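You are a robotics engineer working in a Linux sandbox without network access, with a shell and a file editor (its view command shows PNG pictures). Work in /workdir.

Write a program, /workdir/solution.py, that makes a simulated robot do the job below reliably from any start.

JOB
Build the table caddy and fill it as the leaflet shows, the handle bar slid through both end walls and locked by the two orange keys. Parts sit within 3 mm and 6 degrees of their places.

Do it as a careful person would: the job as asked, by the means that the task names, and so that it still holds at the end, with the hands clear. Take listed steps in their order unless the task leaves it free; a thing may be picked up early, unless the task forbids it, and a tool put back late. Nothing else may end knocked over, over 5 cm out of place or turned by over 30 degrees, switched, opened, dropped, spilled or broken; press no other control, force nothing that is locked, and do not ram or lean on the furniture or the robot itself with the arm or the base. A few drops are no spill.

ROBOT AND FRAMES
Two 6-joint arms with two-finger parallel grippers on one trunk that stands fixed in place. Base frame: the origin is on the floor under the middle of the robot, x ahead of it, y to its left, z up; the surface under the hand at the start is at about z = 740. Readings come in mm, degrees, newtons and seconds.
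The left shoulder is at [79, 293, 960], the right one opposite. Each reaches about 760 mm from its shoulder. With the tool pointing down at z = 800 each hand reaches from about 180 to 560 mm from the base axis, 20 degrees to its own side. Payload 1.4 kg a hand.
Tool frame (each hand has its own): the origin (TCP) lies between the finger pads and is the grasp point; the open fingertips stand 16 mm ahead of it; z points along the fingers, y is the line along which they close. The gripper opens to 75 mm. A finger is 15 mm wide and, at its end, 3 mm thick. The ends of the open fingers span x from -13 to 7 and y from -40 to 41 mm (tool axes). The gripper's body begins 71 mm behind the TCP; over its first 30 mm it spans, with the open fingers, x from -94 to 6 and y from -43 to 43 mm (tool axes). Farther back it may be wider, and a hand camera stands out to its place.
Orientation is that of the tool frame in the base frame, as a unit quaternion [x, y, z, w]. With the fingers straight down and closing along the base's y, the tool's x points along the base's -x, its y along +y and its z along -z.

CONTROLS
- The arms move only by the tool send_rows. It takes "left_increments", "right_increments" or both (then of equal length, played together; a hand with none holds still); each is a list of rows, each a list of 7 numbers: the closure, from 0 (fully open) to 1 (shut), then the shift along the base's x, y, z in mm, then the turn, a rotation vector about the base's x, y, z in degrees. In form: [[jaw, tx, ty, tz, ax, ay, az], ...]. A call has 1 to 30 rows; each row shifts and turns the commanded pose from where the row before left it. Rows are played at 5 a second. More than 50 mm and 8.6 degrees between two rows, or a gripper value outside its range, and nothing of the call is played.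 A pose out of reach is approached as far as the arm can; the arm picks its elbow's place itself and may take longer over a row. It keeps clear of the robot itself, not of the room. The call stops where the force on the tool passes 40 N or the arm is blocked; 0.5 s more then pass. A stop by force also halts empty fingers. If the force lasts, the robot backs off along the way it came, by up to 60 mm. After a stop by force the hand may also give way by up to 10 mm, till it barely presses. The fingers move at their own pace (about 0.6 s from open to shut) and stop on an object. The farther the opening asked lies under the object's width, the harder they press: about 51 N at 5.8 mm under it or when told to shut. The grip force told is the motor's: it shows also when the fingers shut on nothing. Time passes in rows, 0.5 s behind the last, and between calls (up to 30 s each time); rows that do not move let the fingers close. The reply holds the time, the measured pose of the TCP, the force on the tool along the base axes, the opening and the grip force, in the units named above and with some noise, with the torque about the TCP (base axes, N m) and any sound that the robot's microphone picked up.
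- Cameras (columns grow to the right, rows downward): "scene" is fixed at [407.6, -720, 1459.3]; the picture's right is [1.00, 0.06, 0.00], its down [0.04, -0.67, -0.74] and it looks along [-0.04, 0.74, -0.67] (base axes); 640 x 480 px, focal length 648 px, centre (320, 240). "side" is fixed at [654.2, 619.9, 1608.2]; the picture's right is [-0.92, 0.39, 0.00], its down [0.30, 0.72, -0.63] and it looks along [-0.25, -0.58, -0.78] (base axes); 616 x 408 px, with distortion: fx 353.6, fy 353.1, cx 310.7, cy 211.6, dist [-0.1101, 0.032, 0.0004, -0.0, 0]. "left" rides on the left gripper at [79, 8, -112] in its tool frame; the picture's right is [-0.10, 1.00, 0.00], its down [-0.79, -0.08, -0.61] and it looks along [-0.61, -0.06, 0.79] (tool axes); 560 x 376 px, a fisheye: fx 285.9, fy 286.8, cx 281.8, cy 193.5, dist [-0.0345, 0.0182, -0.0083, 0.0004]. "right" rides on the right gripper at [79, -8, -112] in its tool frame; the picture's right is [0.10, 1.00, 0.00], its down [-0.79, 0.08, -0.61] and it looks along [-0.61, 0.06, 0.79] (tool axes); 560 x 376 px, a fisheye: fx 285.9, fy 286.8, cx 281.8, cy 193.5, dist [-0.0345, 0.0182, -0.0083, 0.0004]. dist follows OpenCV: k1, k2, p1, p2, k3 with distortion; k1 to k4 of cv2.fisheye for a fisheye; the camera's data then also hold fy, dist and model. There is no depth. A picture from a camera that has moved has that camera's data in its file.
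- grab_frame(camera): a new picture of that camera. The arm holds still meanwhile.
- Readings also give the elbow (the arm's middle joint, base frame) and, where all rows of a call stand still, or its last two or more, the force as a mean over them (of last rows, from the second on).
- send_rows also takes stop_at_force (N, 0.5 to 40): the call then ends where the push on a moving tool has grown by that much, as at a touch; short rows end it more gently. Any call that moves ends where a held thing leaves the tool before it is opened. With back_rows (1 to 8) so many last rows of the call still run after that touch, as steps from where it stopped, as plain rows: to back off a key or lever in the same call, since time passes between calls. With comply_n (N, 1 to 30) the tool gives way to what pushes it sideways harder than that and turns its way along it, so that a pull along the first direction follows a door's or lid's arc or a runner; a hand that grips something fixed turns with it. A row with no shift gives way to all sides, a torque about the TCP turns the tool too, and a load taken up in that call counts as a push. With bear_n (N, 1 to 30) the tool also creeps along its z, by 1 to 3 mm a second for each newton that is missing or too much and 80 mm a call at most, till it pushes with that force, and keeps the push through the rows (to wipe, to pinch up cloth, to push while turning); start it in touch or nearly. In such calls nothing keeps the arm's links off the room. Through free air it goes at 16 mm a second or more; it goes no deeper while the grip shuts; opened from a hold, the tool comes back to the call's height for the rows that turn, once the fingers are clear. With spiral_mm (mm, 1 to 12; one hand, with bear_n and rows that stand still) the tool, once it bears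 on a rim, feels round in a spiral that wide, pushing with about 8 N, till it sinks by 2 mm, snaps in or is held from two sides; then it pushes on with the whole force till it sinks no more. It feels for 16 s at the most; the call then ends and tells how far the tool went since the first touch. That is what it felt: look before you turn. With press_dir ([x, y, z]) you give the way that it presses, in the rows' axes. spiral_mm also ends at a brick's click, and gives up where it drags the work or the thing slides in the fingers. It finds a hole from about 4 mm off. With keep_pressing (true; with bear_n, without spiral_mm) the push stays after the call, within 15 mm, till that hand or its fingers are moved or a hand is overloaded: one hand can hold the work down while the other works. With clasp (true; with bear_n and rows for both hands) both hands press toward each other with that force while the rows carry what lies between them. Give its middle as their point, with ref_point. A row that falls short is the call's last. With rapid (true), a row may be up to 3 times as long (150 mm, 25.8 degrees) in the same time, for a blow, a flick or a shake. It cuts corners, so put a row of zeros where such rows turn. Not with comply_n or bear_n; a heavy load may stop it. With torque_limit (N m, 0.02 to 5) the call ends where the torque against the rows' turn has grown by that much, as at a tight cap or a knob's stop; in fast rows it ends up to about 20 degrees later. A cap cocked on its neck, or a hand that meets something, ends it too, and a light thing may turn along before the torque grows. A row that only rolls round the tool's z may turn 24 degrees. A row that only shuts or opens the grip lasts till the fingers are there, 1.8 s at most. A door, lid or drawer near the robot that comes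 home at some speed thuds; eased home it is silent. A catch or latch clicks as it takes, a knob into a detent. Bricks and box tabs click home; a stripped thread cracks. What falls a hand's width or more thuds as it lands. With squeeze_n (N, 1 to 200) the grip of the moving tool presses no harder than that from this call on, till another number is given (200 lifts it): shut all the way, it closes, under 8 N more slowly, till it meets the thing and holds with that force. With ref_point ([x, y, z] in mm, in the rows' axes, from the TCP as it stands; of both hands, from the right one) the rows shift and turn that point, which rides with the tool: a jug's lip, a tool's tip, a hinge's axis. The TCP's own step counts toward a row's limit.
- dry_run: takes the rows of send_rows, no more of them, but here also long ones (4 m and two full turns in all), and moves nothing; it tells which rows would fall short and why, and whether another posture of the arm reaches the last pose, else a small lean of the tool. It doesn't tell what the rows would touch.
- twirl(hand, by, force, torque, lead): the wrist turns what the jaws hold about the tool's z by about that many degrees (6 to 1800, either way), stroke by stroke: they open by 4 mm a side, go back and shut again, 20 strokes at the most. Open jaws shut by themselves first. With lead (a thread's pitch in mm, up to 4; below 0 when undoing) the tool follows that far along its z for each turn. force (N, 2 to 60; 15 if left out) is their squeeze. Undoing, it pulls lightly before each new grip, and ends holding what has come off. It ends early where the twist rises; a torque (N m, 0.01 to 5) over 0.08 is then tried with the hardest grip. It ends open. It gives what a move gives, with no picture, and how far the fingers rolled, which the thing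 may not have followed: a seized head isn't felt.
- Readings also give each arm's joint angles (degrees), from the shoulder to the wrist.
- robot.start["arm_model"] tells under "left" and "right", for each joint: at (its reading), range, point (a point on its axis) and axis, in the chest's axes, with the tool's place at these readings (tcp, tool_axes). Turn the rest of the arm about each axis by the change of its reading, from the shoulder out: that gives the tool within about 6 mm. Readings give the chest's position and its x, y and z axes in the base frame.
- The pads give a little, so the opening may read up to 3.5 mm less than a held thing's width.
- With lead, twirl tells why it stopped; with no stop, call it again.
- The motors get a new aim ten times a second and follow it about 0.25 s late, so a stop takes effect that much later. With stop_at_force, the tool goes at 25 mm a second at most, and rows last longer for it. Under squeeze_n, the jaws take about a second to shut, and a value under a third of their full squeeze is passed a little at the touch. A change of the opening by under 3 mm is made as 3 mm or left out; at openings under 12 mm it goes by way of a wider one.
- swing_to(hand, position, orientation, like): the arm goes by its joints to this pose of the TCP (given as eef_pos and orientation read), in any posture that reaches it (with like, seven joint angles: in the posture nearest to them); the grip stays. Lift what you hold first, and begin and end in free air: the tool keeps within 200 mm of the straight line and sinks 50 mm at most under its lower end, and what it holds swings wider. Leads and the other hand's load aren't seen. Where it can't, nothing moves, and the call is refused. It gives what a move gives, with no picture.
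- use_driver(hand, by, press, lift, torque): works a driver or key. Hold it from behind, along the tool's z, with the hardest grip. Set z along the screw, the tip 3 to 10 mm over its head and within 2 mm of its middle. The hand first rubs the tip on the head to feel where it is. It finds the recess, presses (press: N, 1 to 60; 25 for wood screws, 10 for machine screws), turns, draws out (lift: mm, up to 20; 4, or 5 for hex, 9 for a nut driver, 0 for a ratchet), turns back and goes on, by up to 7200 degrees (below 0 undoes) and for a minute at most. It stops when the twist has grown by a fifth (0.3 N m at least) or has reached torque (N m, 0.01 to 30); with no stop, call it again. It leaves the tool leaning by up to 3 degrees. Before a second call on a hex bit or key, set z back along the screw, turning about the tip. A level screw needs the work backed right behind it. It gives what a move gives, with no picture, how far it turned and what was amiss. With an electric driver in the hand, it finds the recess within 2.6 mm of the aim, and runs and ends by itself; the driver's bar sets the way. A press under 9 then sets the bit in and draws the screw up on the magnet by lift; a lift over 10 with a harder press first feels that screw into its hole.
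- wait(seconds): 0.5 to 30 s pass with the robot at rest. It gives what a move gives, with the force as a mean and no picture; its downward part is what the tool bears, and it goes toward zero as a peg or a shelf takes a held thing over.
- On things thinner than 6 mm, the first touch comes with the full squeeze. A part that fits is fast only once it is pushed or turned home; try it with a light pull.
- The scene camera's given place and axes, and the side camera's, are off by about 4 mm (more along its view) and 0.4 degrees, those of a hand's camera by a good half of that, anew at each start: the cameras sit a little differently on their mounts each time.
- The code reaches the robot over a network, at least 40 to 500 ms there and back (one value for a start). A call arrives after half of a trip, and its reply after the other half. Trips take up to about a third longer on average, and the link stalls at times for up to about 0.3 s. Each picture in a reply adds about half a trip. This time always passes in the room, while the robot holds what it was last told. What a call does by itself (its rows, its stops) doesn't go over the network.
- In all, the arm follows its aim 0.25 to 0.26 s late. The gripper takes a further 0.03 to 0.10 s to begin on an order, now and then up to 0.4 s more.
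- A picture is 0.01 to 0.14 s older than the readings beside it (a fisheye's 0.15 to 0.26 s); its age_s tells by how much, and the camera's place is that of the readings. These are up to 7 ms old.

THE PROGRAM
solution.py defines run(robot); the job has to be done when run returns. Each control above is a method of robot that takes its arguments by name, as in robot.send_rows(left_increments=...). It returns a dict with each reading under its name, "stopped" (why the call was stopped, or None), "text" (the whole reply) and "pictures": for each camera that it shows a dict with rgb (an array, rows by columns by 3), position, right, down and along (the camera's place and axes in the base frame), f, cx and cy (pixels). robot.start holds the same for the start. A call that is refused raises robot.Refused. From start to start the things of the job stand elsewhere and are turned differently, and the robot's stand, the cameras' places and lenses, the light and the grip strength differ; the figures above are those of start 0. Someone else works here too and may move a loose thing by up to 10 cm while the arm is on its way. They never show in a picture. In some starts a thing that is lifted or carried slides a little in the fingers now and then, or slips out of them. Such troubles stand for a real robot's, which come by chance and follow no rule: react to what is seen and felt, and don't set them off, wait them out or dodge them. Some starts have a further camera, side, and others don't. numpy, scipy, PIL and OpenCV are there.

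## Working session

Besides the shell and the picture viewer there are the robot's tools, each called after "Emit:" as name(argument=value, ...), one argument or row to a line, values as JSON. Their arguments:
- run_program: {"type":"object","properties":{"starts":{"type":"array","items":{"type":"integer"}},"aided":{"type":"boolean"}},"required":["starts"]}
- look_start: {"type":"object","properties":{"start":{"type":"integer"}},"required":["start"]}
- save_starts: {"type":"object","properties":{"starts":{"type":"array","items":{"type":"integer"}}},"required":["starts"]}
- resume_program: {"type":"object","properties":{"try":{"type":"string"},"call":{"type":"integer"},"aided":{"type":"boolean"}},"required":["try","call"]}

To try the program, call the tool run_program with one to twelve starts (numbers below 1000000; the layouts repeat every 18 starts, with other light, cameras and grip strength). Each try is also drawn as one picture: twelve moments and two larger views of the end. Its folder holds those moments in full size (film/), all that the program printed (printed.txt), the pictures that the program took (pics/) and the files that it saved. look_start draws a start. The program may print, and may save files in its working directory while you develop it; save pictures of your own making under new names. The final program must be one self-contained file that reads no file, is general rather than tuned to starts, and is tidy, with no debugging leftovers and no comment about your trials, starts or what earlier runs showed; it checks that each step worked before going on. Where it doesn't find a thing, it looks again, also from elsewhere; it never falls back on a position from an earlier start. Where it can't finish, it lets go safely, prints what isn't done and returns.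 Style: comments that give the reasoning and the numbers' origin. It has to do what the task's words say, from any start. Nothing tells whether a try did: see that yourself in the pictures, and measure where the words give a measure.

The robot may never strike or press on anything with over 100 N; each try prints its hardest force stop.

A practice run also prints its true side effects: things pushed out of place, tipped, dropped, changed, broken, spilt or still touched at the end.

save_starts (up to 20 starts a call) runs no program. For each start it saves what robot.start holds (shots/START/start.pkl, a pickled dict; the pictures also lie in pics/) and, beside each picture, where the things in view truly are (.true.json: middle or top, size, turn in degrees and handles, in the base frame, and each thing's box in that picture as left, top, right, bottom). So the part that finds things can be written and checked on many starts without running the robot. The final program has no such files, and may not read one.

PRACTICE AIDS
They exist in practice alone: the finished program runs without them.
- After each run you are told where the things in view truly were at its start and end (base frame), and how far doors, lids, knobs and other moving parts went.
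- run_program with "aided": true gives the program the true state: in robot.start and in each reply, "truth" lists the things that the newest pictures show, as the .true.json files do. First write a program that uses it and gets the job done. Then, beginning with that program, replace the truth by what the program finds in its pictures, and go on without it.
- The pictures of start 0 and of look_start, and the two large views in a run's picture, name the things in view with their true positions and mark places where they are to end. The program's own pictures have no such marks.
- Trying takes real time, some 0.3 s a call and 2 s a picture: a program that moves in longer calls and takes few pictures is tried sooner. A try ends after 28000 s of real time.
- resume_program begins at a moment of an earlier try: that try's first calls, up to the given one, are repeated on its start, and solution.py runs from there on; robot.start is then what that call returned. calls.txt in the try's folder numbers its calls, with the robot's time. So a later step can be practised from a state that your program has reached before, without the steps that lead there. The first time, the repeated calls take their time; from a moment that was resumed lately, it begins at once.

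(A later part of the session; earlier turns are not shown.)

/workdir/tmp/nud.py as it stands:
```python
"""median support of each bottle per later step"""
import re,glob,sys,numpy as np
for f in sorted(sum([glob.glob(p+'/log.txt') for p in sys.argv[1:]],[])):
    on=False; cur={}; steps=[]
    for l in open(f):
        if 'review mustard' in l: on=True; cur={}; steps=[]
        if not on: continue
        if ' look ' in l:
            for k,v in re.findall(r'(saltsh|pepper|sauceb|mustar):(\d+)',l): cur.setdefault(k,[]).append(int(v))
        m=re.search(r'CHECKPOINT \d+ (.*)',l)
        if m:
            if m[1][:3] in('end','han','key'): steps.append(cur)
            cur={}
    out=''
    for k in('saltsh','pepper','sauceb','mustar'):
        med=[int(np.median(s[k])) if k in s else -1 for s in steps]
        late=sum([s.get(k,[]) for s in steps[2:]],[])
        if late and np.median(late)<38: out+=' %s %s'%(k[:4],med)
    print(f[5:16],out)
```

```bash
cd /workdir; cat > tmp/j060.txt <<'EOF'
100: 297 121 746 23; 275 172 772 23; 319 69 772 23; 297 121 772 23; 297 120 776 -67; 246 98 821 -67; 349 143 821 -67; 298 121 877 23; 356 145 886 -67; 240 97 886 -67; 312 158 792 -102; 260 135 792 91; 333 105 803 -98; 282 83 803 23
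86: 298 -27 746 166; 284 -81 772 -14; 312 27 772 -14; 298 -27 772 -14; 298 -27 776 -104; 352 -41 821 -104; 244 -14 821 -104; 298 -27 877 166; 359 -42 886 76; 238 -11 886 76; 265 -48 792 95; 319 -62 792 -128; 278 7 803 36; 333 -7 803 -31
87: 330 129 746 149; 301 80 772 149; 359 177 772 149; 330 128 772 149; 330 129 776 -121; 378 99 821 -121; 282 157 821 -121; 331 128 877 -31; 384 96 886 59; 277 161 886 59; 292 118 792 96; 340 91 792 45; 322 168 803 -78; 369 138 803 44
EOF
python tmp/judge.py tmp/j060.txt; python tmp/nud.py 'runs/060*' | awk 'NF>1'; grep "CHECKPOINT" runs/060_start85/log.txt | tail -n 3; n=$(grep "CHECKPOINT.*end wall" runs/060_start85/log.txt | head -1 | sed 's/.*CHECKPOINT \([0-9]*\).*/\1/'); awk -F'[[ ]' -v n=$n '$2>=n' runs/060_start85/log.txt | cut -c1-120 | head -48
```

```text
100 OK   13 parts, worst 1.2 mm 0 deg | key 1.2 key 1.2
86 OK   13 parts, worst 1.2 mm 0 deg | key 1.2 pepp 1.2
87 OK   13 parts, worst 1.9 mm 0 deg | sauc 1.9
[383 708s] CHECKPOINT 383 sauce bottle
[421 775s] CHECKPOINT 421 mustard bottle
[474 892s] CHECKPOINT 474 end wall
[474 892s]   look r leftra:76 rightr:89 keyblo:100 base:93 sidewa:52 tabbed:54 sidewa:40 crossd:38 endwal:78 saltsh:78 p
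[474 892s] checked end wall [-0.05  0.03  0.03  0.09 -0.01  0.14]
[474 892s] TRUE  
[474 892s] CHECKPOINT 474 end wall
[474 892s] end wall right [-10.67  -1.74 110.54] [-0.63  0.17 -0.75]
[478 904s]   look r leftra:100 rightr:100 base:96 sidewa:55 tabbed:89 sidewa:76 crossd:82 endwal:85 saltsh:81 pepper:86 
[481 910s]   look r leftra:100 rightr:100 base:96 sidewa:54 tabbed:87 sidewa:76 crossd:73 endwal:79 saltsh:77 pepper:82 
[485 920s]    lifted 0 7.7 10.6 [-2.83  1.15  1.58]
[486 922s]    lifted 3 11.9 11.5 [-0.76  1.36  1.13]
[487 923s]    lifted 6 13.0 11.8 [-0.65  1.38  2.6 ]
[493 932s]    lifted 0 7.6 10.1 [-3.3   0.6  -0.09]
[494 934s]    lifted 3 12.5 11.5 [-1.15  0.62  0.2 ]
[501 945s]    lifted 0 5.5 9.8 [-3.6   0.72  0.03]
[502 947s]    lifted 3 10.9 10.4 [-3.01  0.06  0.24]
[509 959s]    lifted 0 6.3 10.1 [-3.91 -0.33 -3.83]
[510 960s]    lifted 3 12.2 10.4 [-3.85  0.31 -2.01]
[515 967s] TROUBLE the end wall jams in its rack
[520 983s] end wall right [-10.67  -1.74 110.54] [-0.63  0.17 -0.75]
[524 992s]   look r leftra:100 rightr:100 base:97 sidewa:56 tabbed:85 sidewa:83 crossd:73 endwal:85 saltsh:84 pepper:69 
[528 999s]   look r leftra:100 rightr:97 base:95 sidewa:55 tabbed:93 sidewa:79 crossd:76 endwal:85 saltsh:70 pepper:75 s
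[533 1009s]    lifted 0 7.5 9.0 [-4.66  0.9  -0.7 ]
[540 1022s]    lifted 0 8.0 10.4 [-4.37  1.56  0.83]
[547 1033s]    lifted 0 7.0 9.0 [-4.69  1.27  0.47]
[552 1043s]    lifted 0 7.9 9.8 [-4.6   0.7   0.56]
[557 1049s] TROUBLE the end wall jams in its rack
[562 1063s] end wall right [-10.67  -1.74 110.54] [-0.63  0.17 -0.75]
[566 1071s]   look r leftra:91 rightr:97 base:95 sidewa:55 tabbed:87 sidewa:87 crossd:85 endwal:85 saltsh:81 pepper:82 s
[570 1078s]   look r leftra:100 rightr:100 base:95 sidewa:48 tabbed:93 sidewa:72 crossd:70 endwal:81 saltsh:75 pepper:78
[574 1087s]    lifted 0 8.0 9.8 [-4.24 -0.92 -4.38]
[581 1099s]    lifted 0 7.6 9.8 [-4.45  2.   -0.53]
[588 1111s]    lifted 0 7.7 10.4 [-2.77  2.    1.55]
[589 1113s]    lifted 3 11.8 11.2 [-1.65  2.3   0.96]
[594 1122s]    lifted 0 7.3 9.5 [-4.49  1.91  0.01]
[599 1129s] TROUBLE the end wall jams in its rack
[604 1141s] end wall right [-10.67  -1.74 110.54] [-0.63  0.17 -0.75]
[608 1150s]   look r leftra:93 rightr:97 base:97 sidewa:55 tabbed:91 sidewa:84 crossd:76 endwal:84 saltsh:84 pepper:73 s
[612 1157s]   look r leftra:100 rightr:100 base:97 sidewa:53 tabbed:93 sidewa:77 crossd:82 endwal:79 saltsh:83 pepper:75
[617 1167s]    lifted 0 8.0 9.0 [-4.53  0.13 -2.55]
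[622 1177s]    lifted 0 7.5 9.8 [-4.15 -0.39 -2.07]
[623 1178s]    lifted 3 13.8 10.9 [-2.87  0.84 -1.77]
[628 1188s]    lifted 0 7.9 9.8 [-4.43  0.98  0.69]
[635 1200s]    lifted 0 7.0 9.8 [-4.08  0.39 -2.41]
[636 1201s]    lifted 3 13.2 10.9 [-3.49  0.6  -2.25]
[639 1206s] TROUBLE the end wall jams in its rack
[644 1222s] end wall right [-10.67  -1.74 110.54] [-0.63  0.17 -0.75]
[648 1230s]   look r leftra:95 rightr:97 base:97 sidewa:56 tabbed:93 sidewa:87 crossd:70 endwal:81 saltsh:84 pepper:82 s
[652 1238s]   look r leftra:100 rightr:100 base:97 sidewa:53 tabbed:91 sidewa:79 crossd:79 endwal:81 saltsh:83 pepper:82
[654 1244s]    lifted 0 8.2 9.2 [-4.26 -1.35 -1.98]
```

```bash
cd /workdir; ls dev tmp | head -150; grep -n "def ease_out" -A95 dev/s80_hold.py
```

```text
dev:
__pycache__
basic.py
cam.py
harness.py
header.txt
kin.py
s00_math.py
s10_shapes.py
s20_view.py
s25_find.py
s30_chain.py
s40_belief.py
s50_hand.py
s60_plan.py
s70_shop.py
s75_scout.py
s80_hold.py
s81_salvage.py
s82_site.py
s85_build.py
tools.py

tmp:
__pycache__
a.png
b.png
bd.out
bd.pk
bd.py
bd2.py
bd3.py
bd4.py
bd5.py
body.py
bp.py
bt.py
build.py
c6.py
cal.pk
cal1.py
cal2.py
cal3.py
ctl.py
dbg.py
dev_028
dev_032
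dev_035
dev_038
dev_046
dev_047
dev_048
dev_051
drops.py
drops2.py
dry.py
e1.py
e2.py
e3.py
e4.py
e5.py
e9.py
ed.py
ek.py
ek2.py
ek3.py
f1.py
f1.txt
f2.py
f2.txt
fake.py
far.py
fd.py
fd2.py
fd3.py
fd4.py
fd5.py
fd6.py
final.py
final_037.py
final_051.py
fing.pk
fing.py
fing2.py
fk2.py
fk3.py
fk3a.txt
fk3b.txt
fk4.py
fk_0.pk
fk_1.pk
fk_10.pk
fk_12.pk
fk_13.pk
fk_3.pk
fk_4.pk
fk_6.pk
fk_7.pk
fk_9.pk
fl.py
fl2.py
fr.py
full.py
full_old.py
fv.py
g1.py
g2.py
gates.py
geo.pkl
geo.py
gs.py
hb.py
j045.txt
j046.txt
j047.txt
j048.txt
j051.txt
j052.txt
j053.txt
j054.txt
j055.txt
j057.txt
j058.txt
j059.txt
j060.txt
judge.py
lay.py
leaf.py
m.png
m.py
m1.png
mem.py
mont.py
mv.py
mv2.py
mv3.pk
mv3.py
mv4.py
nud.py
o.png
o1
o1.txt
o2
o2.txt
ov.py
pk.py
pl.py
pp.py
pp2.py
pp3.py
142:    def ease_out(self, hand, part, grip):
143-        """Fingers that shut at a slant lever a tall sheet against the side of its slot, where it jams, and pull the hand along.
144-
145-        So they shut lightly, and the hand swings about its wrist against that pull until the sheet is out and flat between the pads."""
146-        upright = part.parent.pose() @ part.anchor
147-        tool, outward = upright @ grip, np.sign(grip[1, 2]) * upright[:3, 1]
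148-        for _ in range(4):
149-            hand.shut(6)
150-            against = 0
151-            for height in range(0, 33, 3):
152-                against = max(against - 1.5 * gap(tool, hand.pose())[0] @ outward, 0)
153-                if against > 14:   # twice what a light grip takes, so the fingers have bitten harder than told
154-                    break
155-                swung = turn(np.cross(tool[:3, 2], outward) * against / 200) @ tool[:3, :3]
156-                hand.trace([pose(tool[:3, 3] + against * outward + height * Z, swung)], pressed=True)
157-                self.note("   lifted", height, round(against, 1), hand.opening, gap(tool, hand.pose())[0])
158-                if hand.opening < part.width + 0.8:
159-                    return
160-            hand.relax()
161-            hand.open(part.opening)
162-            hand.arrive(tool)
163-        raise Trouble(f"the {part.name} jams in its rack")
164-
165-    def close_on(self, hand, part, grip):
166-        """Put the open fingers round a part and shut them."""
167-        hand.arrive(gripping(part, grip) @ pose((0, 0, -part.standoff)), 2.0)
168-        if not hand.glide(gripping(part, grip), stop_at_force=20):
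169-            raise Trouble(f"the fingers don't get round the {part.name}")
170-        place = part.pose()
171-        self.look_at(hand, part)
172-        if np.linalg.norm(gap(place, part.pose())[0]) > 8:
173-            raise Trouble(f"the {part.name} was moved")
174-        hand.arrive(gripping(part, grip))
175-        planned, grip = grip, squared(part, inv(part.pose()) @ hand.pose())
176-        if part in self.ends and part.racked() and slant(part, planned) > 1:
177-            self.ease_out(hand, part, planned)
178-        hand.shut(part.force)
179-        self.note("   shut", hand.opening)
180-        if not hand.holds(part.width):
181-            if part.round and hand.holds(part.webs[0].width) and (self.holder(part) or not part.upright()):
182-                part.reverse()   # that was its body: a fallen shaker looks much the same end for end
183-            elif part.racked() or (part.round and self.holder(part) is None):
184-                part.missed(hand.opening)
185-            raise Trouble(f"missed the {part.name}")
186-        if part.round:
187-            grip = level(0, 0, 0, 90 - np.degrees(np.arctan2(grip[1, 1], grip[0, 1]))) @ grip
188-        hand.load, hand.span, hand.pinching = part, part.width, False
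189-        part.attach(hand.tool, inv(grip), EXACT).loosen(IN_HAND, hand.pose() @ pose(PAD))
190-
191-    def straddle(self, hand, part, grip):
192-        """Lower the fingertips on both sides of a flat part's web. A finger has little room in a slot, so this may take some tries."""
193-        normal = part.shape.axes[:3, 2]
194-        up = -np.sign(normal @ grip[:3, 2]) * normal
195-        for _ in range(8):
196-            hand.arrive(part.pose() @ pose(7.5 * up) @ grip)
197-            self.look(hand)
198-            hand.arrive(part.pose() @ pose(7.5 * up) @ grip, 0.8)
199-            hand.glide(part.pose() @ pose(-3.2 * up) @ grip, 3, pressed=True)
200-            part.loosen(NUDGED if part is self.base else free(0.7, 0.7))
201-            self.note("pinch", gap(grip, inv(part.pose()) @ hand.pose()))
202-            if gap(grip, inv(part.pose()) @ hand.pose())[0] @ up < 0:
203-                return
204-        raise Trouble(f"can't get the fingers round the {part.name}")
205-
206-    def get_clear(self, hand, least=0):
207-        """Draw a hand straight back, or its load up (the bar out of its slots), by at least so far and until it is in free air."""
208-        load, tool = hand.load, hand.pose()
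209-        if load is None:
210-            hand.open(max(hand.opening + 8, 14) if hand.closure == 1 else hand.opening)
211-            way, balls, room = -tool[:3, 2], hand_balls(hand.opening), 3
212-        else:
213-            way = load.pose()[:3, :3] @ load.way_out(inv(load.local())) if load is self.bar and any(map(self.threaded, self.ends)) else Z
214-            balls, room = self.balls_of(hand)[-len(load.skin):], 7   # more than a bottle's play in its cell
215-        tools = np.array([shifted(tool, far * way) for far in np.arange(least, 190, 4)])
216-        clear = (room_at(tools, balls, self.bodies([load]))[:-1] > room) | (hand.chain.margin(hand.solve(tools[1:])).min(1) < 1)
217-        if least or not clear[0]:
218-            goal = tools[np.argmax(clear)]
219-            hand.glide(goal, 4, pressed=True)
220-            if load is not None and gap(hand.pose(), goal)[0] @ way > 12 and hand.force > 15:
221-                hand.relax()
222-                hand.load = None
223-                load.lose()
224-                raise Trouble(f"the {load.name} is stuck")
225-
226-    def fetch(self, part, seat):
227-        """Have a part in hand, just before its seat. Gives the hand, the seat turned the best way, and the way out of it."""
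228-        hand = self.holder(part)
229-        if hand is None:
230-            hand = self.grasp(part, seat)
231-            self.get_clear(hand, max(part.lift + part.taken_from[2, 3] - part.pose()[2, 3], 0))
232-        grip = inv(part.local())
233-        costs = self.seat_costs(hand, part, seat.pose(), grip[None])[0]
234-        if not np.isfinite(costs.min()):
235-            raise Trouble(f"can't reach the {part.name}'s place")
236-        seat, out = Seat(seat.host, seat.local @ part.turns[costs.argmin()]), part.way_out(grip)
237-        self.go(hand, hand.solve(seat.tool(part, (part.entry + 12) * out)))
```

```bash
cd /workdir; cat tmp/res.py; cat tmp/full.py; ls runs | tail -12; tail -90 runs/060_start85/log.txt
```

```text
import sys; sys.path.insert(0,'/workdir/dev')
from harness import *
CK={13:'/workdir/runs/032_start13/ck/560.pk',16:'/workdir/runs/032_start16/ck/545.pk'}
@main
def run(robot):
    w=restore(robot,CK[start_no()]); del w.todo[0]
    while w.todo:
        w.persist(w.fit,*w.todo[0]); w.mark(w.todo[0][0].name); del w.todo[0]
    w.withdraw()
import sys; sys.path.insert(0,'/workdir/dev')
from harness import *
@main
def run(robot):
    B.run(robot)
058_start77
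058_start78
058_start79
058_start80
059_start81
059_start82
059_start83
059_start84
060_start100
060_start85
060_start86
060_start87
[465 876s]   look r leftra:82 rightr:82 keyblo:98 base:95 sidewa:45 tabbed:65 sidewa:65 crossd:58 endwal:94 endwal:68 saltsh:81 pepper:87 sauceb:74 handle:77 key:6 
[466 880s] gate 26 [ 0.48  0.62 30.51  0.1  -0.1   0.01] [ 0.59  0.29 15.35  0.19 -0.14 -0.05] F [-1.3, -3.4, -0.1]
[467 882s] home [-1.21  0.43 -1.11  0.17  0.34 -0.17] F [-0.9, 1.4, 6.3]
[472 890s]   look l leftra:100 base:100 sidewa:87 tabbed:93 sidewa:63 crossd:60 sauceb:76 mustar:81 endwal:81 
[474 892s]   look r leftra:76 rightr:89 keyblo:100 base:93 sidewa:52 tabbed:54 sidewa:40 crossd:38 endwal:78 saltsh:78 pepper:88 sauceb:79 handle:79 key:15 key:100 
[474 892s] checked end wall [-0.05  0.03  0.03  0.09 -0.01  0.14]
[474 892s] TRUE  
[474 892s] CHECKPOINT 474 end wall
[474 892s] end wall right [-10.67  -1.74 110.54] [-0.63  0.17 -0.75]
[478 904s]   look r leftra:100 rightr:100 base:96 sidewa:55 tabbed:89 sidewa:76 crossd:82 endwal:85 saltsh:81 pepper:86 sauceb:81 mustar:55 handle:90 endwal:86 
[481 910s]   look r leftra:100 rightr:100 base:96 sidewa:54 tabbed:87 sidewa:76 crossd:73 endwal:79 saltsh:77 pepper:82 sauceb:90 mustar:44 handle:91 endwal:72 
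[485 920s]    lifted 0 7.7 10.6 [-2.83  1.15  1.58]
[486 922s]    lifted 3 11.9 11.5 [-0.76  1.36  1.13]
[487 923s]    lifted 6 13.0 11.8 [-0.65  1.38  2.6 ]
[493 932s]    lifted 0 7.6 10.1 [-3.3   0.6  -0.09]
[494 934s]    lifted 3 12.5 11.5 [-1.15  0.62  0.2 ]
[501 945s]    lifted 0 5.5 9.8 [-3.6   0.72  0.03]
[502 947s]    lifted 3 10.9 10.4 [-3.01  0.06  0.24]
[509 959s]    lifted 0 6.3 10.1 [-3.91 -0.33 -3.83]
[510 960s]    lifted 3 12.2 10.4 [-3.85  0.31 -2.01]
[515 967s] TROUBLE the end wall jams in its rack
[520 983s] end wall right [-10.67  -1.74 110.54] [-0.63  0.17 -0.75]
[524 992s]   look r leftra:100 rightr:100 base:97 sidewa:56 tabbed:85 sidewa:83 crossd:73 endwal:85 saltsh:84 pepper:69 sauceb:79 mustar:80 handle:87 endwal:94 
[528 999s]   look r leftra:100 rightr:97 base:95 sidewa:55 tabbed:93 sidewa:79 crossd:76 endwal:85 saltsh:70 pepper:75 sauceb:84 mustar:66 handle:92 endwal:72 
[533 1009s]    lifted 0 7.5 9.0 [-4.66  0.9  -0.7 ]
[540 1022s]    lifted 0 8.0 10.4 [-4.37  1.56  0.83]
[547 1033s]    lifted 0 7.0 9.0 [-4.69  1.27  0.47]
[552 1043s]    lifted 0 7.9 9.8 [-4.6   0.7   0.56]
[557 1049s] TROUBLE the end wall jams in its rack
[562 1063s] end wall right [-10.67  -1.74 110.54] [-0.63  0.17 -0.75]
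[566 1071s]   look r leftra:91 rightr:97 base:95 sidewa:55 tabbed:87 sidewa:87 crossd:85 endwal:85 saltsh:81 pepper:82 sauceb:74 mustar:61 handle:89 endwal:96 
[570 1078s]   look r leftra:100 rightr:100 base:95 sidewa:48 tabbed:93 sidewa:72 crossd:70 endwal:81 saltsh:75 pepper:78 sauceb:83 mustar:56 handle:94 endwal:67 
[574 1087s]    lifted 0 8.0 9.8 [-4.24 -0.92 -4.38]
[581 1099s]    lifted 0 7.6 9.8 [-4.45  2.   -0.53]
[588 1111s]    lifted 0 7.7 10.4 [-2.77  2.    1.55]
[589 1113s]    lifted 3 11.8 11.2 [-1.65  2.3   0.96]
[594 1122s]    lifted 0 7.3 9.5 [-4.49  1.91  0.01]
[599 1129s] TROUBLE the end wall jams in its rack
[604 1141s] end wall right [-10.67  -1.74 110.54] [-0.63  0.17 -0.75]
[608 1150s]   look r leftra:93 rightr:97 base:97 sidewa:55 tabbed:91 sidewa:84 crossd:76 endwal:84 saltsh:84 pepper:73 sauceb:77 mustar:58 handle:86 endwal:96 
[612 1157s]   look r leftra:100 rightr:100 base:97 sidewa:53 tabbed:93 sidewa:77 crossd:82 endwal:79 saltsh:83 pepper:75 sauceb:86 mustar:55 handle:90 endwal:64 
[617 1167s]    lifted 0 8.0 9.0 [-4.53  0.13 -2.55]
[622 1177s]    lifted 0 7.5 9.8 [-4.15 -0.39 -2.07]
[623 1178s]    lifted 3 13.8 10.9 [-2.87  0.84 -1.77]
[628 1188s]    lifted 0 7.9 9.8 [-4.43  0.98  0.69]
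[635 1200s]    lifted 0 7.0 9.8 [-4.08  0.39 -2.41]
[636 1201s]    lifted 3 13.2 10.9 [-3.49  0.6  -2.25]
[639 1206s] TROUBLE the end wall jams in its rack
[644 1222s] end wall right [-10.67  -1.74 110.54] [-0.63  0.17 -0.75]
[648 1230s]   look r leftra:95 rightr:97 base:97 sidewa:56 tabbed:93 sidewa:87 crossd:70 endwal:81 saltsh:84 pepper:82 sauceb:79 mustar:63 handle:88 endwal:95 
[652 1238s]   look r leftra:100 rightr:100 base:97 sidewa:53 tabbed:91 sidewa:79 crossd:79 endwal:81 saltsh:83 pepper:82 sauceb:88 mustar:62 handle:91 endwal:63 
[654 1244s]    lifted 0 8.2 9.2 [-4.26 -1.35 -1.98]
[661 1256s]    lifted 0 7.3 9.8 [-4.49 -0.14 -1.99]
[666 1265s]    lifted 0 8.0 9.0 [-4.6   1.39 -0.26]
[673 1277s]    lifted 0 8.4 10.1 [-4.12  0.74 -2.53]
[676 1281s] TROUBLE the end wall jams in its rack
[680 1292s] end wall right [-10.67  -1.74 110.54] [-0.63  0.17 -0.75]
[684 1300s]   look r leftra:95 rightr:97 base:97 sidewa:55 tabbed:89 sidewa:80 crossd:70 endwal:81 saltsh:88 pepper:56 sauceb:76 mustar:61 handle:86 endwal:92 
[688 1307s]   look r leftra:100 rightr:98 base:97 sidewa:51 tabbed:91 sidewa:72 crossd:82 endwal:86 saltsh:85 pepper:89 sauceb:86 mustar:67 handle:93 endwal:58 
[690 1313s]    lifted 0 7.9 9.0 [-4.11 -0.31 -3.11]
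[695 1322s]    lifted 0 7.7 9.5 [-4.28  1.97 -0.39]
[700 1331s]    lifted 0 7.2 9.0 [-4.81  1.53  0.34]
[706 1340s]    lifted 0 9.3 8.4 [-6.21  1.05 -0.59]
[709 1345s] TROUBLE the end wall jams in its rack
[713 1359s] end wall right [-10.67  -1.74 110.54] [-0.63  0.17 -0.75]
[717 1367s]   look r leftra:100 rightr:100 base:97 sidewa:53 tabbed:89 sidewa:79 crossd:70 endwal:84 saltsh:75 pepper:78 sauceb:78 mustar:55 handle:84 endwal:88 
[723 1377s]   look r leftra:100 rightr:100 base:97 sidewa:51 tabbed:83 sidewa:75 crossd:82 endwal:80 saltsh:79 pepper:85 sauceb:90 mustar:63 handle:87 endwal:69 
[727 1385s]    lifted 0 7.5 9.0 [-4.03 -0.21 -3.49]
[728 1387s]    lifted 3 13.6 9.5 [-4.09  0.39 -3.04]
[733 1395s]    lifted 0 7.7 10.1 [-3.65  0.79  0.17]
[734 1397s]    lifted 3 13.2 11.2 [-2.34  1.   -0.35]
[740 1407s]    lifted 0 5.5 9.8 [-4.33  2.6   1.68]
[741 1409s]    lifted 3 12.0 9.5 [-4.64  1.82  1.48]
[748 1420s]    lifted 0 8.0 9.0 [-4.87  1.78  0.42]
[753 1427s] TROUBLE the end wall jams in its rack
[753 1427s] Traceback (most recent call last):
  File "/workdir/dev/s85_build.py", line 332, in run
    builder.build()
    ~~~~~~~~~~~~~^^
  File "/workdir/dev/s85_build.py", line 307, in build
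    self.fit_up_to(None)
    ~~~~~~~~~~~~~~^^^^^^
  File "/workdir/dev/s85_build.py", line 294, in fit_up_to
    self.persist(self.fit, *self.todo[0])
    ~~~~~~~~~~~~^^^^^^^^^^^^^^^^^^^^^^^^^
  File "/workdir/dev/s85_build.py", line 290, in persist
    raise Trouble(reason)
s50_hand.Trouble: the end wall jams in its rack

[757 1439s] real 1322 s
```

```bash
cd /workdir; for f in runs/04[5-8]*/log.txt runs/05[7-9]*/log.txt runs/060_start{100,86,87}/log.txt; do if grep -q lifted $f; then echo == $f; grep -B0 "lifted\|s\] end wall [lr]" $f | cut -d']' -f2- | cut -c1-70; fi; done | head -220
```

```text
== runs/045_start42/log.txt
 end wall right [  0.   0. 123.] [ 0.  0. -1.]
--
 end wall right [  2.74  -1.22 122.54] [-0.27  0.12 -0.95]
--
    lifted 0 2.7 6.6 [-4.86  0.85  0.2 ]
== runs/045_start49/log.txt
 end wall right [-11.7    0.   111.48] [-0.53  0.   -0.85]
--
 end wall right [  5.22  -1.74 121.35] [-0.52  0.17 -0.84]
--
    lifted 0 7.6 9.1 [-1.89  0.87 -1.35]
    lifted 3 10.5 9.9 [-0.08  1.85 -0.87]
    lifted 6 10.6 10.4 [ 1.89 -0.17  1.17]
    lifted 9 7.8 10.7 [1.74 0.04 6.59]
    lifted 12 5.1 10.4 [ 1.16 -0.69 10.02]
    lifted 15 3.4 6.0 [ 4.3  -1.54 17.81]
== runs/046_start53/log.txt
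 end wall right [  8.99  -0.   117.38] [-0.9   0.   -0.44]
--
 end wall right [ -8.08  -1.22 107.35] [-0.89  0.12 -0.44]
--
    lifted 0 0 9.0 [0.18 0.89 1.62]
    lifted 3 0 8.4 [-2.42  0.81  2.36]
    lifted 6 3.6 9.0 [-0.34  0.06  3.38]
    lifted 9 4.1 9.0 [ 0.2  -0.15  3.99]
    lifted 12 3.8 9.0 [0.   0.49 4.69]
    lifted 15 3.8 8.1 [-1.66 -0.07  9.24]
    lifted 18 6.3 7.9 [-3.77 -0.04  9.45]
    lifted 21 12.0 8.8 [-2.51 -0.31  9.88]
    lifted 0 7.5 10.3 [ 2.19  0.77 -0.24]
    lifted 3 4.2 9.9 [0.99 0.1  1.21]
    lifted 6 2.7 9.7 [-0.08 -0.19  1.79]
    lifted 9 2.8 9.9 [-0.45 -0.09  3.89]
    lifted 12 3.5 9.7 [ 0.63 -0.46  7.87]
    lifted 15 2.6 9.7 [ 0.38 -0.06 10.76]
    lifted 18 2.0 5.9 [ 1.24 -0.11 19.16]
== runs/057_start75/log.txt
 end wall right [  8.29  -0.   118.59] [-0.83  0.   -0.56]
--
 end wall right [ -8.77  -1.22 108.55] [-0.82  0.12 -0.56]
--
    lifted 0 0 8.8 [0.05 0.56 2.08]
    lifted 3 0 8.2 [-1.01  0.37  2.69]
    lifted 6 1.5 8.2 [-2.42  0.71  3.25]
    lifted 9 5.2 8.8 [ 0.05 -0.01  7.4 ]
    lifted 12 5.1 8.8 [-0.28 -0.01  7.7 ]
    lifted 15 5.5 8.8 [-0.07 -0.21 11.2 ]
    lifted 18 5.6 8.8 [-0.08 -0.47 14.29]
    lifted 21 5.7 5.8 [ 4.9  -0.09 19.38]
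== runs/057_start89/log.txt
 end wall left [ -9.51   0.   116.09] [ 0.95  0.   -0.31]
--
 end wall right [ -8.08  -1.22 107.35] [-0.89  0.12 -0.44]
--
    lifted 0 5.7 7.7 [-3.6   0.44 -1.78]
    lifted 3 11.1 8.5 [-2.62  0.44 -1.45]
    lifted 0 6.5 7.2 [-4.45  0.71 -2.99]
    lifted 3 13.2 12.3 [ 5.28  0.03 -0.93]
    lifted 6 5.2 11.0 [ 3.62 -0.55  3.18]
    lifted 9 0 7.5 [-3.05 -1.13  6.37]
    lifted 12 4.6 7.7 [-3.34 -0.58  6.89]
    lifted 15 9.6 8.5 [-2.15 -0.59  7.43]
    lifted 18 12.8 9.0 [-1.9  -0.57  8.25]
    lifted 0 6.7 9.9 [ 1.63 -0.27  0.11]
    lifted 3 4.2 9.4 [0.82 0.22 0.35]
    lifted 6 3.0 9.3 [0.8  0.22 2.45]
    lifted 9 1.8 9.1 [ 0.15 -0.05  5.82]
    lifted 12 1.6 9.0 [ 0.4  -0.12  9.69]
    lifted 15 1.0 9.0 [-0.01  0.18 10.89]
    lifted 18 1.0 5.8 [ 2.82  0.63 22.9 ]
```

```bash
cd /workdir; cat dev/s50_hand.py
```

```text
from s40_belief import *

# ---------------------------------------------------------------- moving an arm

WIDE = 75.0   # the gripper's full opening
# Friction holds each joint still until its aim is about this many degrees ahead: the lag of its reading in slow moves.
STICTION = np.array([0.06, 0.24, 0.1, 0.46, 0.46, 0.55])


class Trouble(Exception):
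    """A step can't go on as planned."""


class Hand:
    """One arm with its gripper and camera. Poses are true ones; q are angles as the robot reads them."""

    def __init__(self, robot, belief, side):
        start = robot.start
        self.robot, self.side = robot, side
        self.chain = Chain(start["arm_model"][side], start["chest position"])
        self.arm, self.tool = Linkage(belief, self.chain), Frame(belief)
        self.aim, self.closure = read_pose(start, side), 0.0
        self.load, self.span = None, None   # the part in hand, and its width between the pads
        self.pinching = False               # whether it is held by a web, which is no good for putting it in
        self.lens = View(start["pictures"][side])
        self.camera = Frame(belief).attach(self.tool, inv(self.aim) @ self.lens.told, free(2.5, 0.3))
        self.tips = [Frame(belief, "fingertip", fingertip(sign)) for sign in (1, -1)]
        self.read(start)

    def read(self, reply):
        self.q = self.chain.read(read_pose(reply, self.side), reply[self.side + "_joint angles"])
        self.opening, self.force = reply[self.side + "_gripper_width"], np.linalg.norm(reply[self.side + "_contact_force"])
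        self.arm.read(self.q)
        self.tool.attach(self.arm, np.eye(4), free(0.12, 0.06))   # the readings' noise

    def pose(self):
        return self.tool.pose()

    def solve(self, tools):
        return self.arm.solve(np.asarray(tools) @ inv(self.tool.local()))

    def holds(self, width):
        """The pads give, so the opening reads up to 3.5 mm less than a held thing's width."""
        return -4.5 < self.opening - width < 1.5

    def balls(self, q, extra):
        """Centres and radii of balls that cover the arm: `extra` (in tool axes) first, then eleven for the links."""
        tool, joint, axis = self.arm.place(np.atleast_2d(q))
        upper, fore = joint[:, 2] - joint[:, 1], joint[:, 3] - joint[:, 2]
        back = unit(np.cross(fore, axis[:, 2]))   # the forearm's housing lies to this side of its axis
        links = [(joint[:, 4], 42), (joint[:, 4] - 52 * axis[:, 4], 44), (joint[:, 3], 44)]
        links += [(joint[:, 2] + share * fore + 50 * (1 - share) * back, radius) for share, radius in ((0.75, 42), (0.5, 42), (0.25, 74))]
        links += [(joint[:, 2] + 20 * back, 66)] + [(joint[:, 1] + share * upper, 40) for share in (0.75, 0.5, 0.25, 0)]
        centres, radii = zip(*links)
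        return np.concatenate([put_all(tool, extra[:, :3]), np.stack(centres, 1)], 1), np.r_[extra[:, 3], radii]

    def send(self, goals, **options):
        """Play commanded poses, one a row. True if all of them ran."""
        aims = []
        for last, goal in zip([self.aim, *goals], goals):   # no row may be longer than 50 mm or 8.6 degrees
            shift, spin = gap(last, goal)
            count = int(max(np.linalg.norm(shift) / 48, np.linalg.norm(spin) / 8.3)) + 1
            aims += [blend(last, goal, (i + 1) / count) for i in range(count)]
        for first in range(0, len(aims), 30):
            rows, aim = [], self.aim
            for goal in aims[first:first + 30]:   # the robot rounds each row to a tenth, so the rest goes into the next one
                shift, spin = np.round(gap(aim, goal), 1)
                aim = pose(aim[:3, 3] + shift, turn(np.radians(spin)) @ aim[:3, :3])
                rows.append([round(self.closure, 2), *shift.tolist(), *spin.tolist()])
            reply = self.robot.send_rows(**{self.side + "_increments": rows}, **options)
            self.read(reply)
            ran = not reply["stopped"] and not any("out of reach" in key for key in reply)
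            self.aim = aim if ran else read_pose(reply, self.side)   # the robot goes on from where it got to
            if self.load is not None and not self.holds(self.span):
                part, self.load = self.load, None
                part.lose()
                raise Trouble(f"the {part.name} slipped out of the fingers")
            if not ran:
                return False
        return True

    def follow(self, path, rest=1, pressed=False, **options):
        """Go through these angles, one set a row, each joint's aim leading by its friction."""
        way, aims = np.clip((self.chain.solve(self.aim) - self.q) / STICTION, -1, 1), []
        for before, q in zip([self.q] + list(path), path):
            way = np.clip(way + (q - before) / 0.12, -1, 1)
            aims.append(q + way * STICTION)
        ran = self.send(self.chain.place(np.array(aims + aims[-1:] * rest))[0], **options)
        self.trail(way, path[-1], pressed, ran)
        if ran and not pressed and self.force < 8:
            self.learn(path[-1])
        return ran

    def learn(self, goal):
        """A miss in free air is up to 3 mm of chance, and for the rest sag or a commanded pose that isn't where it was thought.

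        The robot moves that pose without a word when it has to keep clear of itself, so a large miss counts nearly in full."""
        shift, spin = gap(*self.chain.place(np.array([self.q, goal]))[0])
        large = soft(np.linalg.norm(shift), 3, 7)
        self.aim = pose(self.aim[:3, 3] - (0.12 + 0.55 * large) * np.clip(shift, -5, 5), turn(np.radians(-0.12 * spin)) @ self.aim[:3, :3])

    def trace(self, tools, **options):
        path = self.solve(tools)
        if np.any(self.chain.margin(path) < [0, 0, -5, 0, 0, 0]):
            raise Trouble(f"the {self.side} hand can't reach")
        return self.follow(path, **options)

    def glide(self, goal, pace=8.0, **options):
        """A straight line at `pace` mm a row, slower at its end."""
        now = self.pose()
        shift, spin = gap(now, goal)
        count = int(max(np.linalg.norm(shift) / pace, np.linalg.norm(spin) / (pace / 3)) * 1.3) + 1
        shares = np.sin(np.pi / 2 * np.arange(1, count + 1) / count)
        return self.trace([blend(now, goal, share) for share in shares], **options)

    def arrive(self, goal, within=1.0, pace=8.0):
        """Go straight to a pose in free air and correct what friction left over."""
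        misses = []
        for _ in range(3):
            shift, spin = gap(self.pose(), goal)
            if np.linalg.norm(shift) < within and np.linalg.norm(spin) < 0.5 * within:
                return
            misses.append(shift)
            # friction doesn't leave 4 mm twice running and the same way
            if (len(misses) > 2 and min(unit(shift) @ miss for miss in misses[1:]) > 4) or not self.glide(goal, pace):
                raise Trouble(f"the {self.side} hand ran into something")

    def travel(self, corners):
        """Follow straight lines in joint space, slowing down at each corner."""
        path = []
        for a, b in zip([self.q] + corners, corners):
            tools = self.chain.place(np.linspace(a, b, 9))[0]
            steps = np.array([[np.linalg.norm(part) for part in gap(p, n)] for p, n in zip(tools, tools[1:])])
            rows = max(8 * np.max(steps / (32, 7)), np.abs(b - a).max() / 7)   # 160 mm and 35 degrees a second
            speed = np.minimum(1, (np.minimum(np.arange(int(rows) + 3), np.arange(int(rows) + 3)[::-1]) + 1) / 3)
            path += list(a + (b - a) * (np.cumsum(speed) / speed.sum())[:, None])
        if not self.follow(path):
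            raise Trouble(f"the {self.side} hand was stopped on its way")

    def relax(self):
        """Stop pushing: aim at where the arm is."""
        self.send([self.chain.place(self.q)[0]] * 2)

    def open(self, width):
        self.closure = 1 - width / WIDE
        self.send([self.aim] * 2)

    def shut(self, force=200):
        self.closure = 1.0
        self.send([self.aim] * 4, squeeze_n=force)
```

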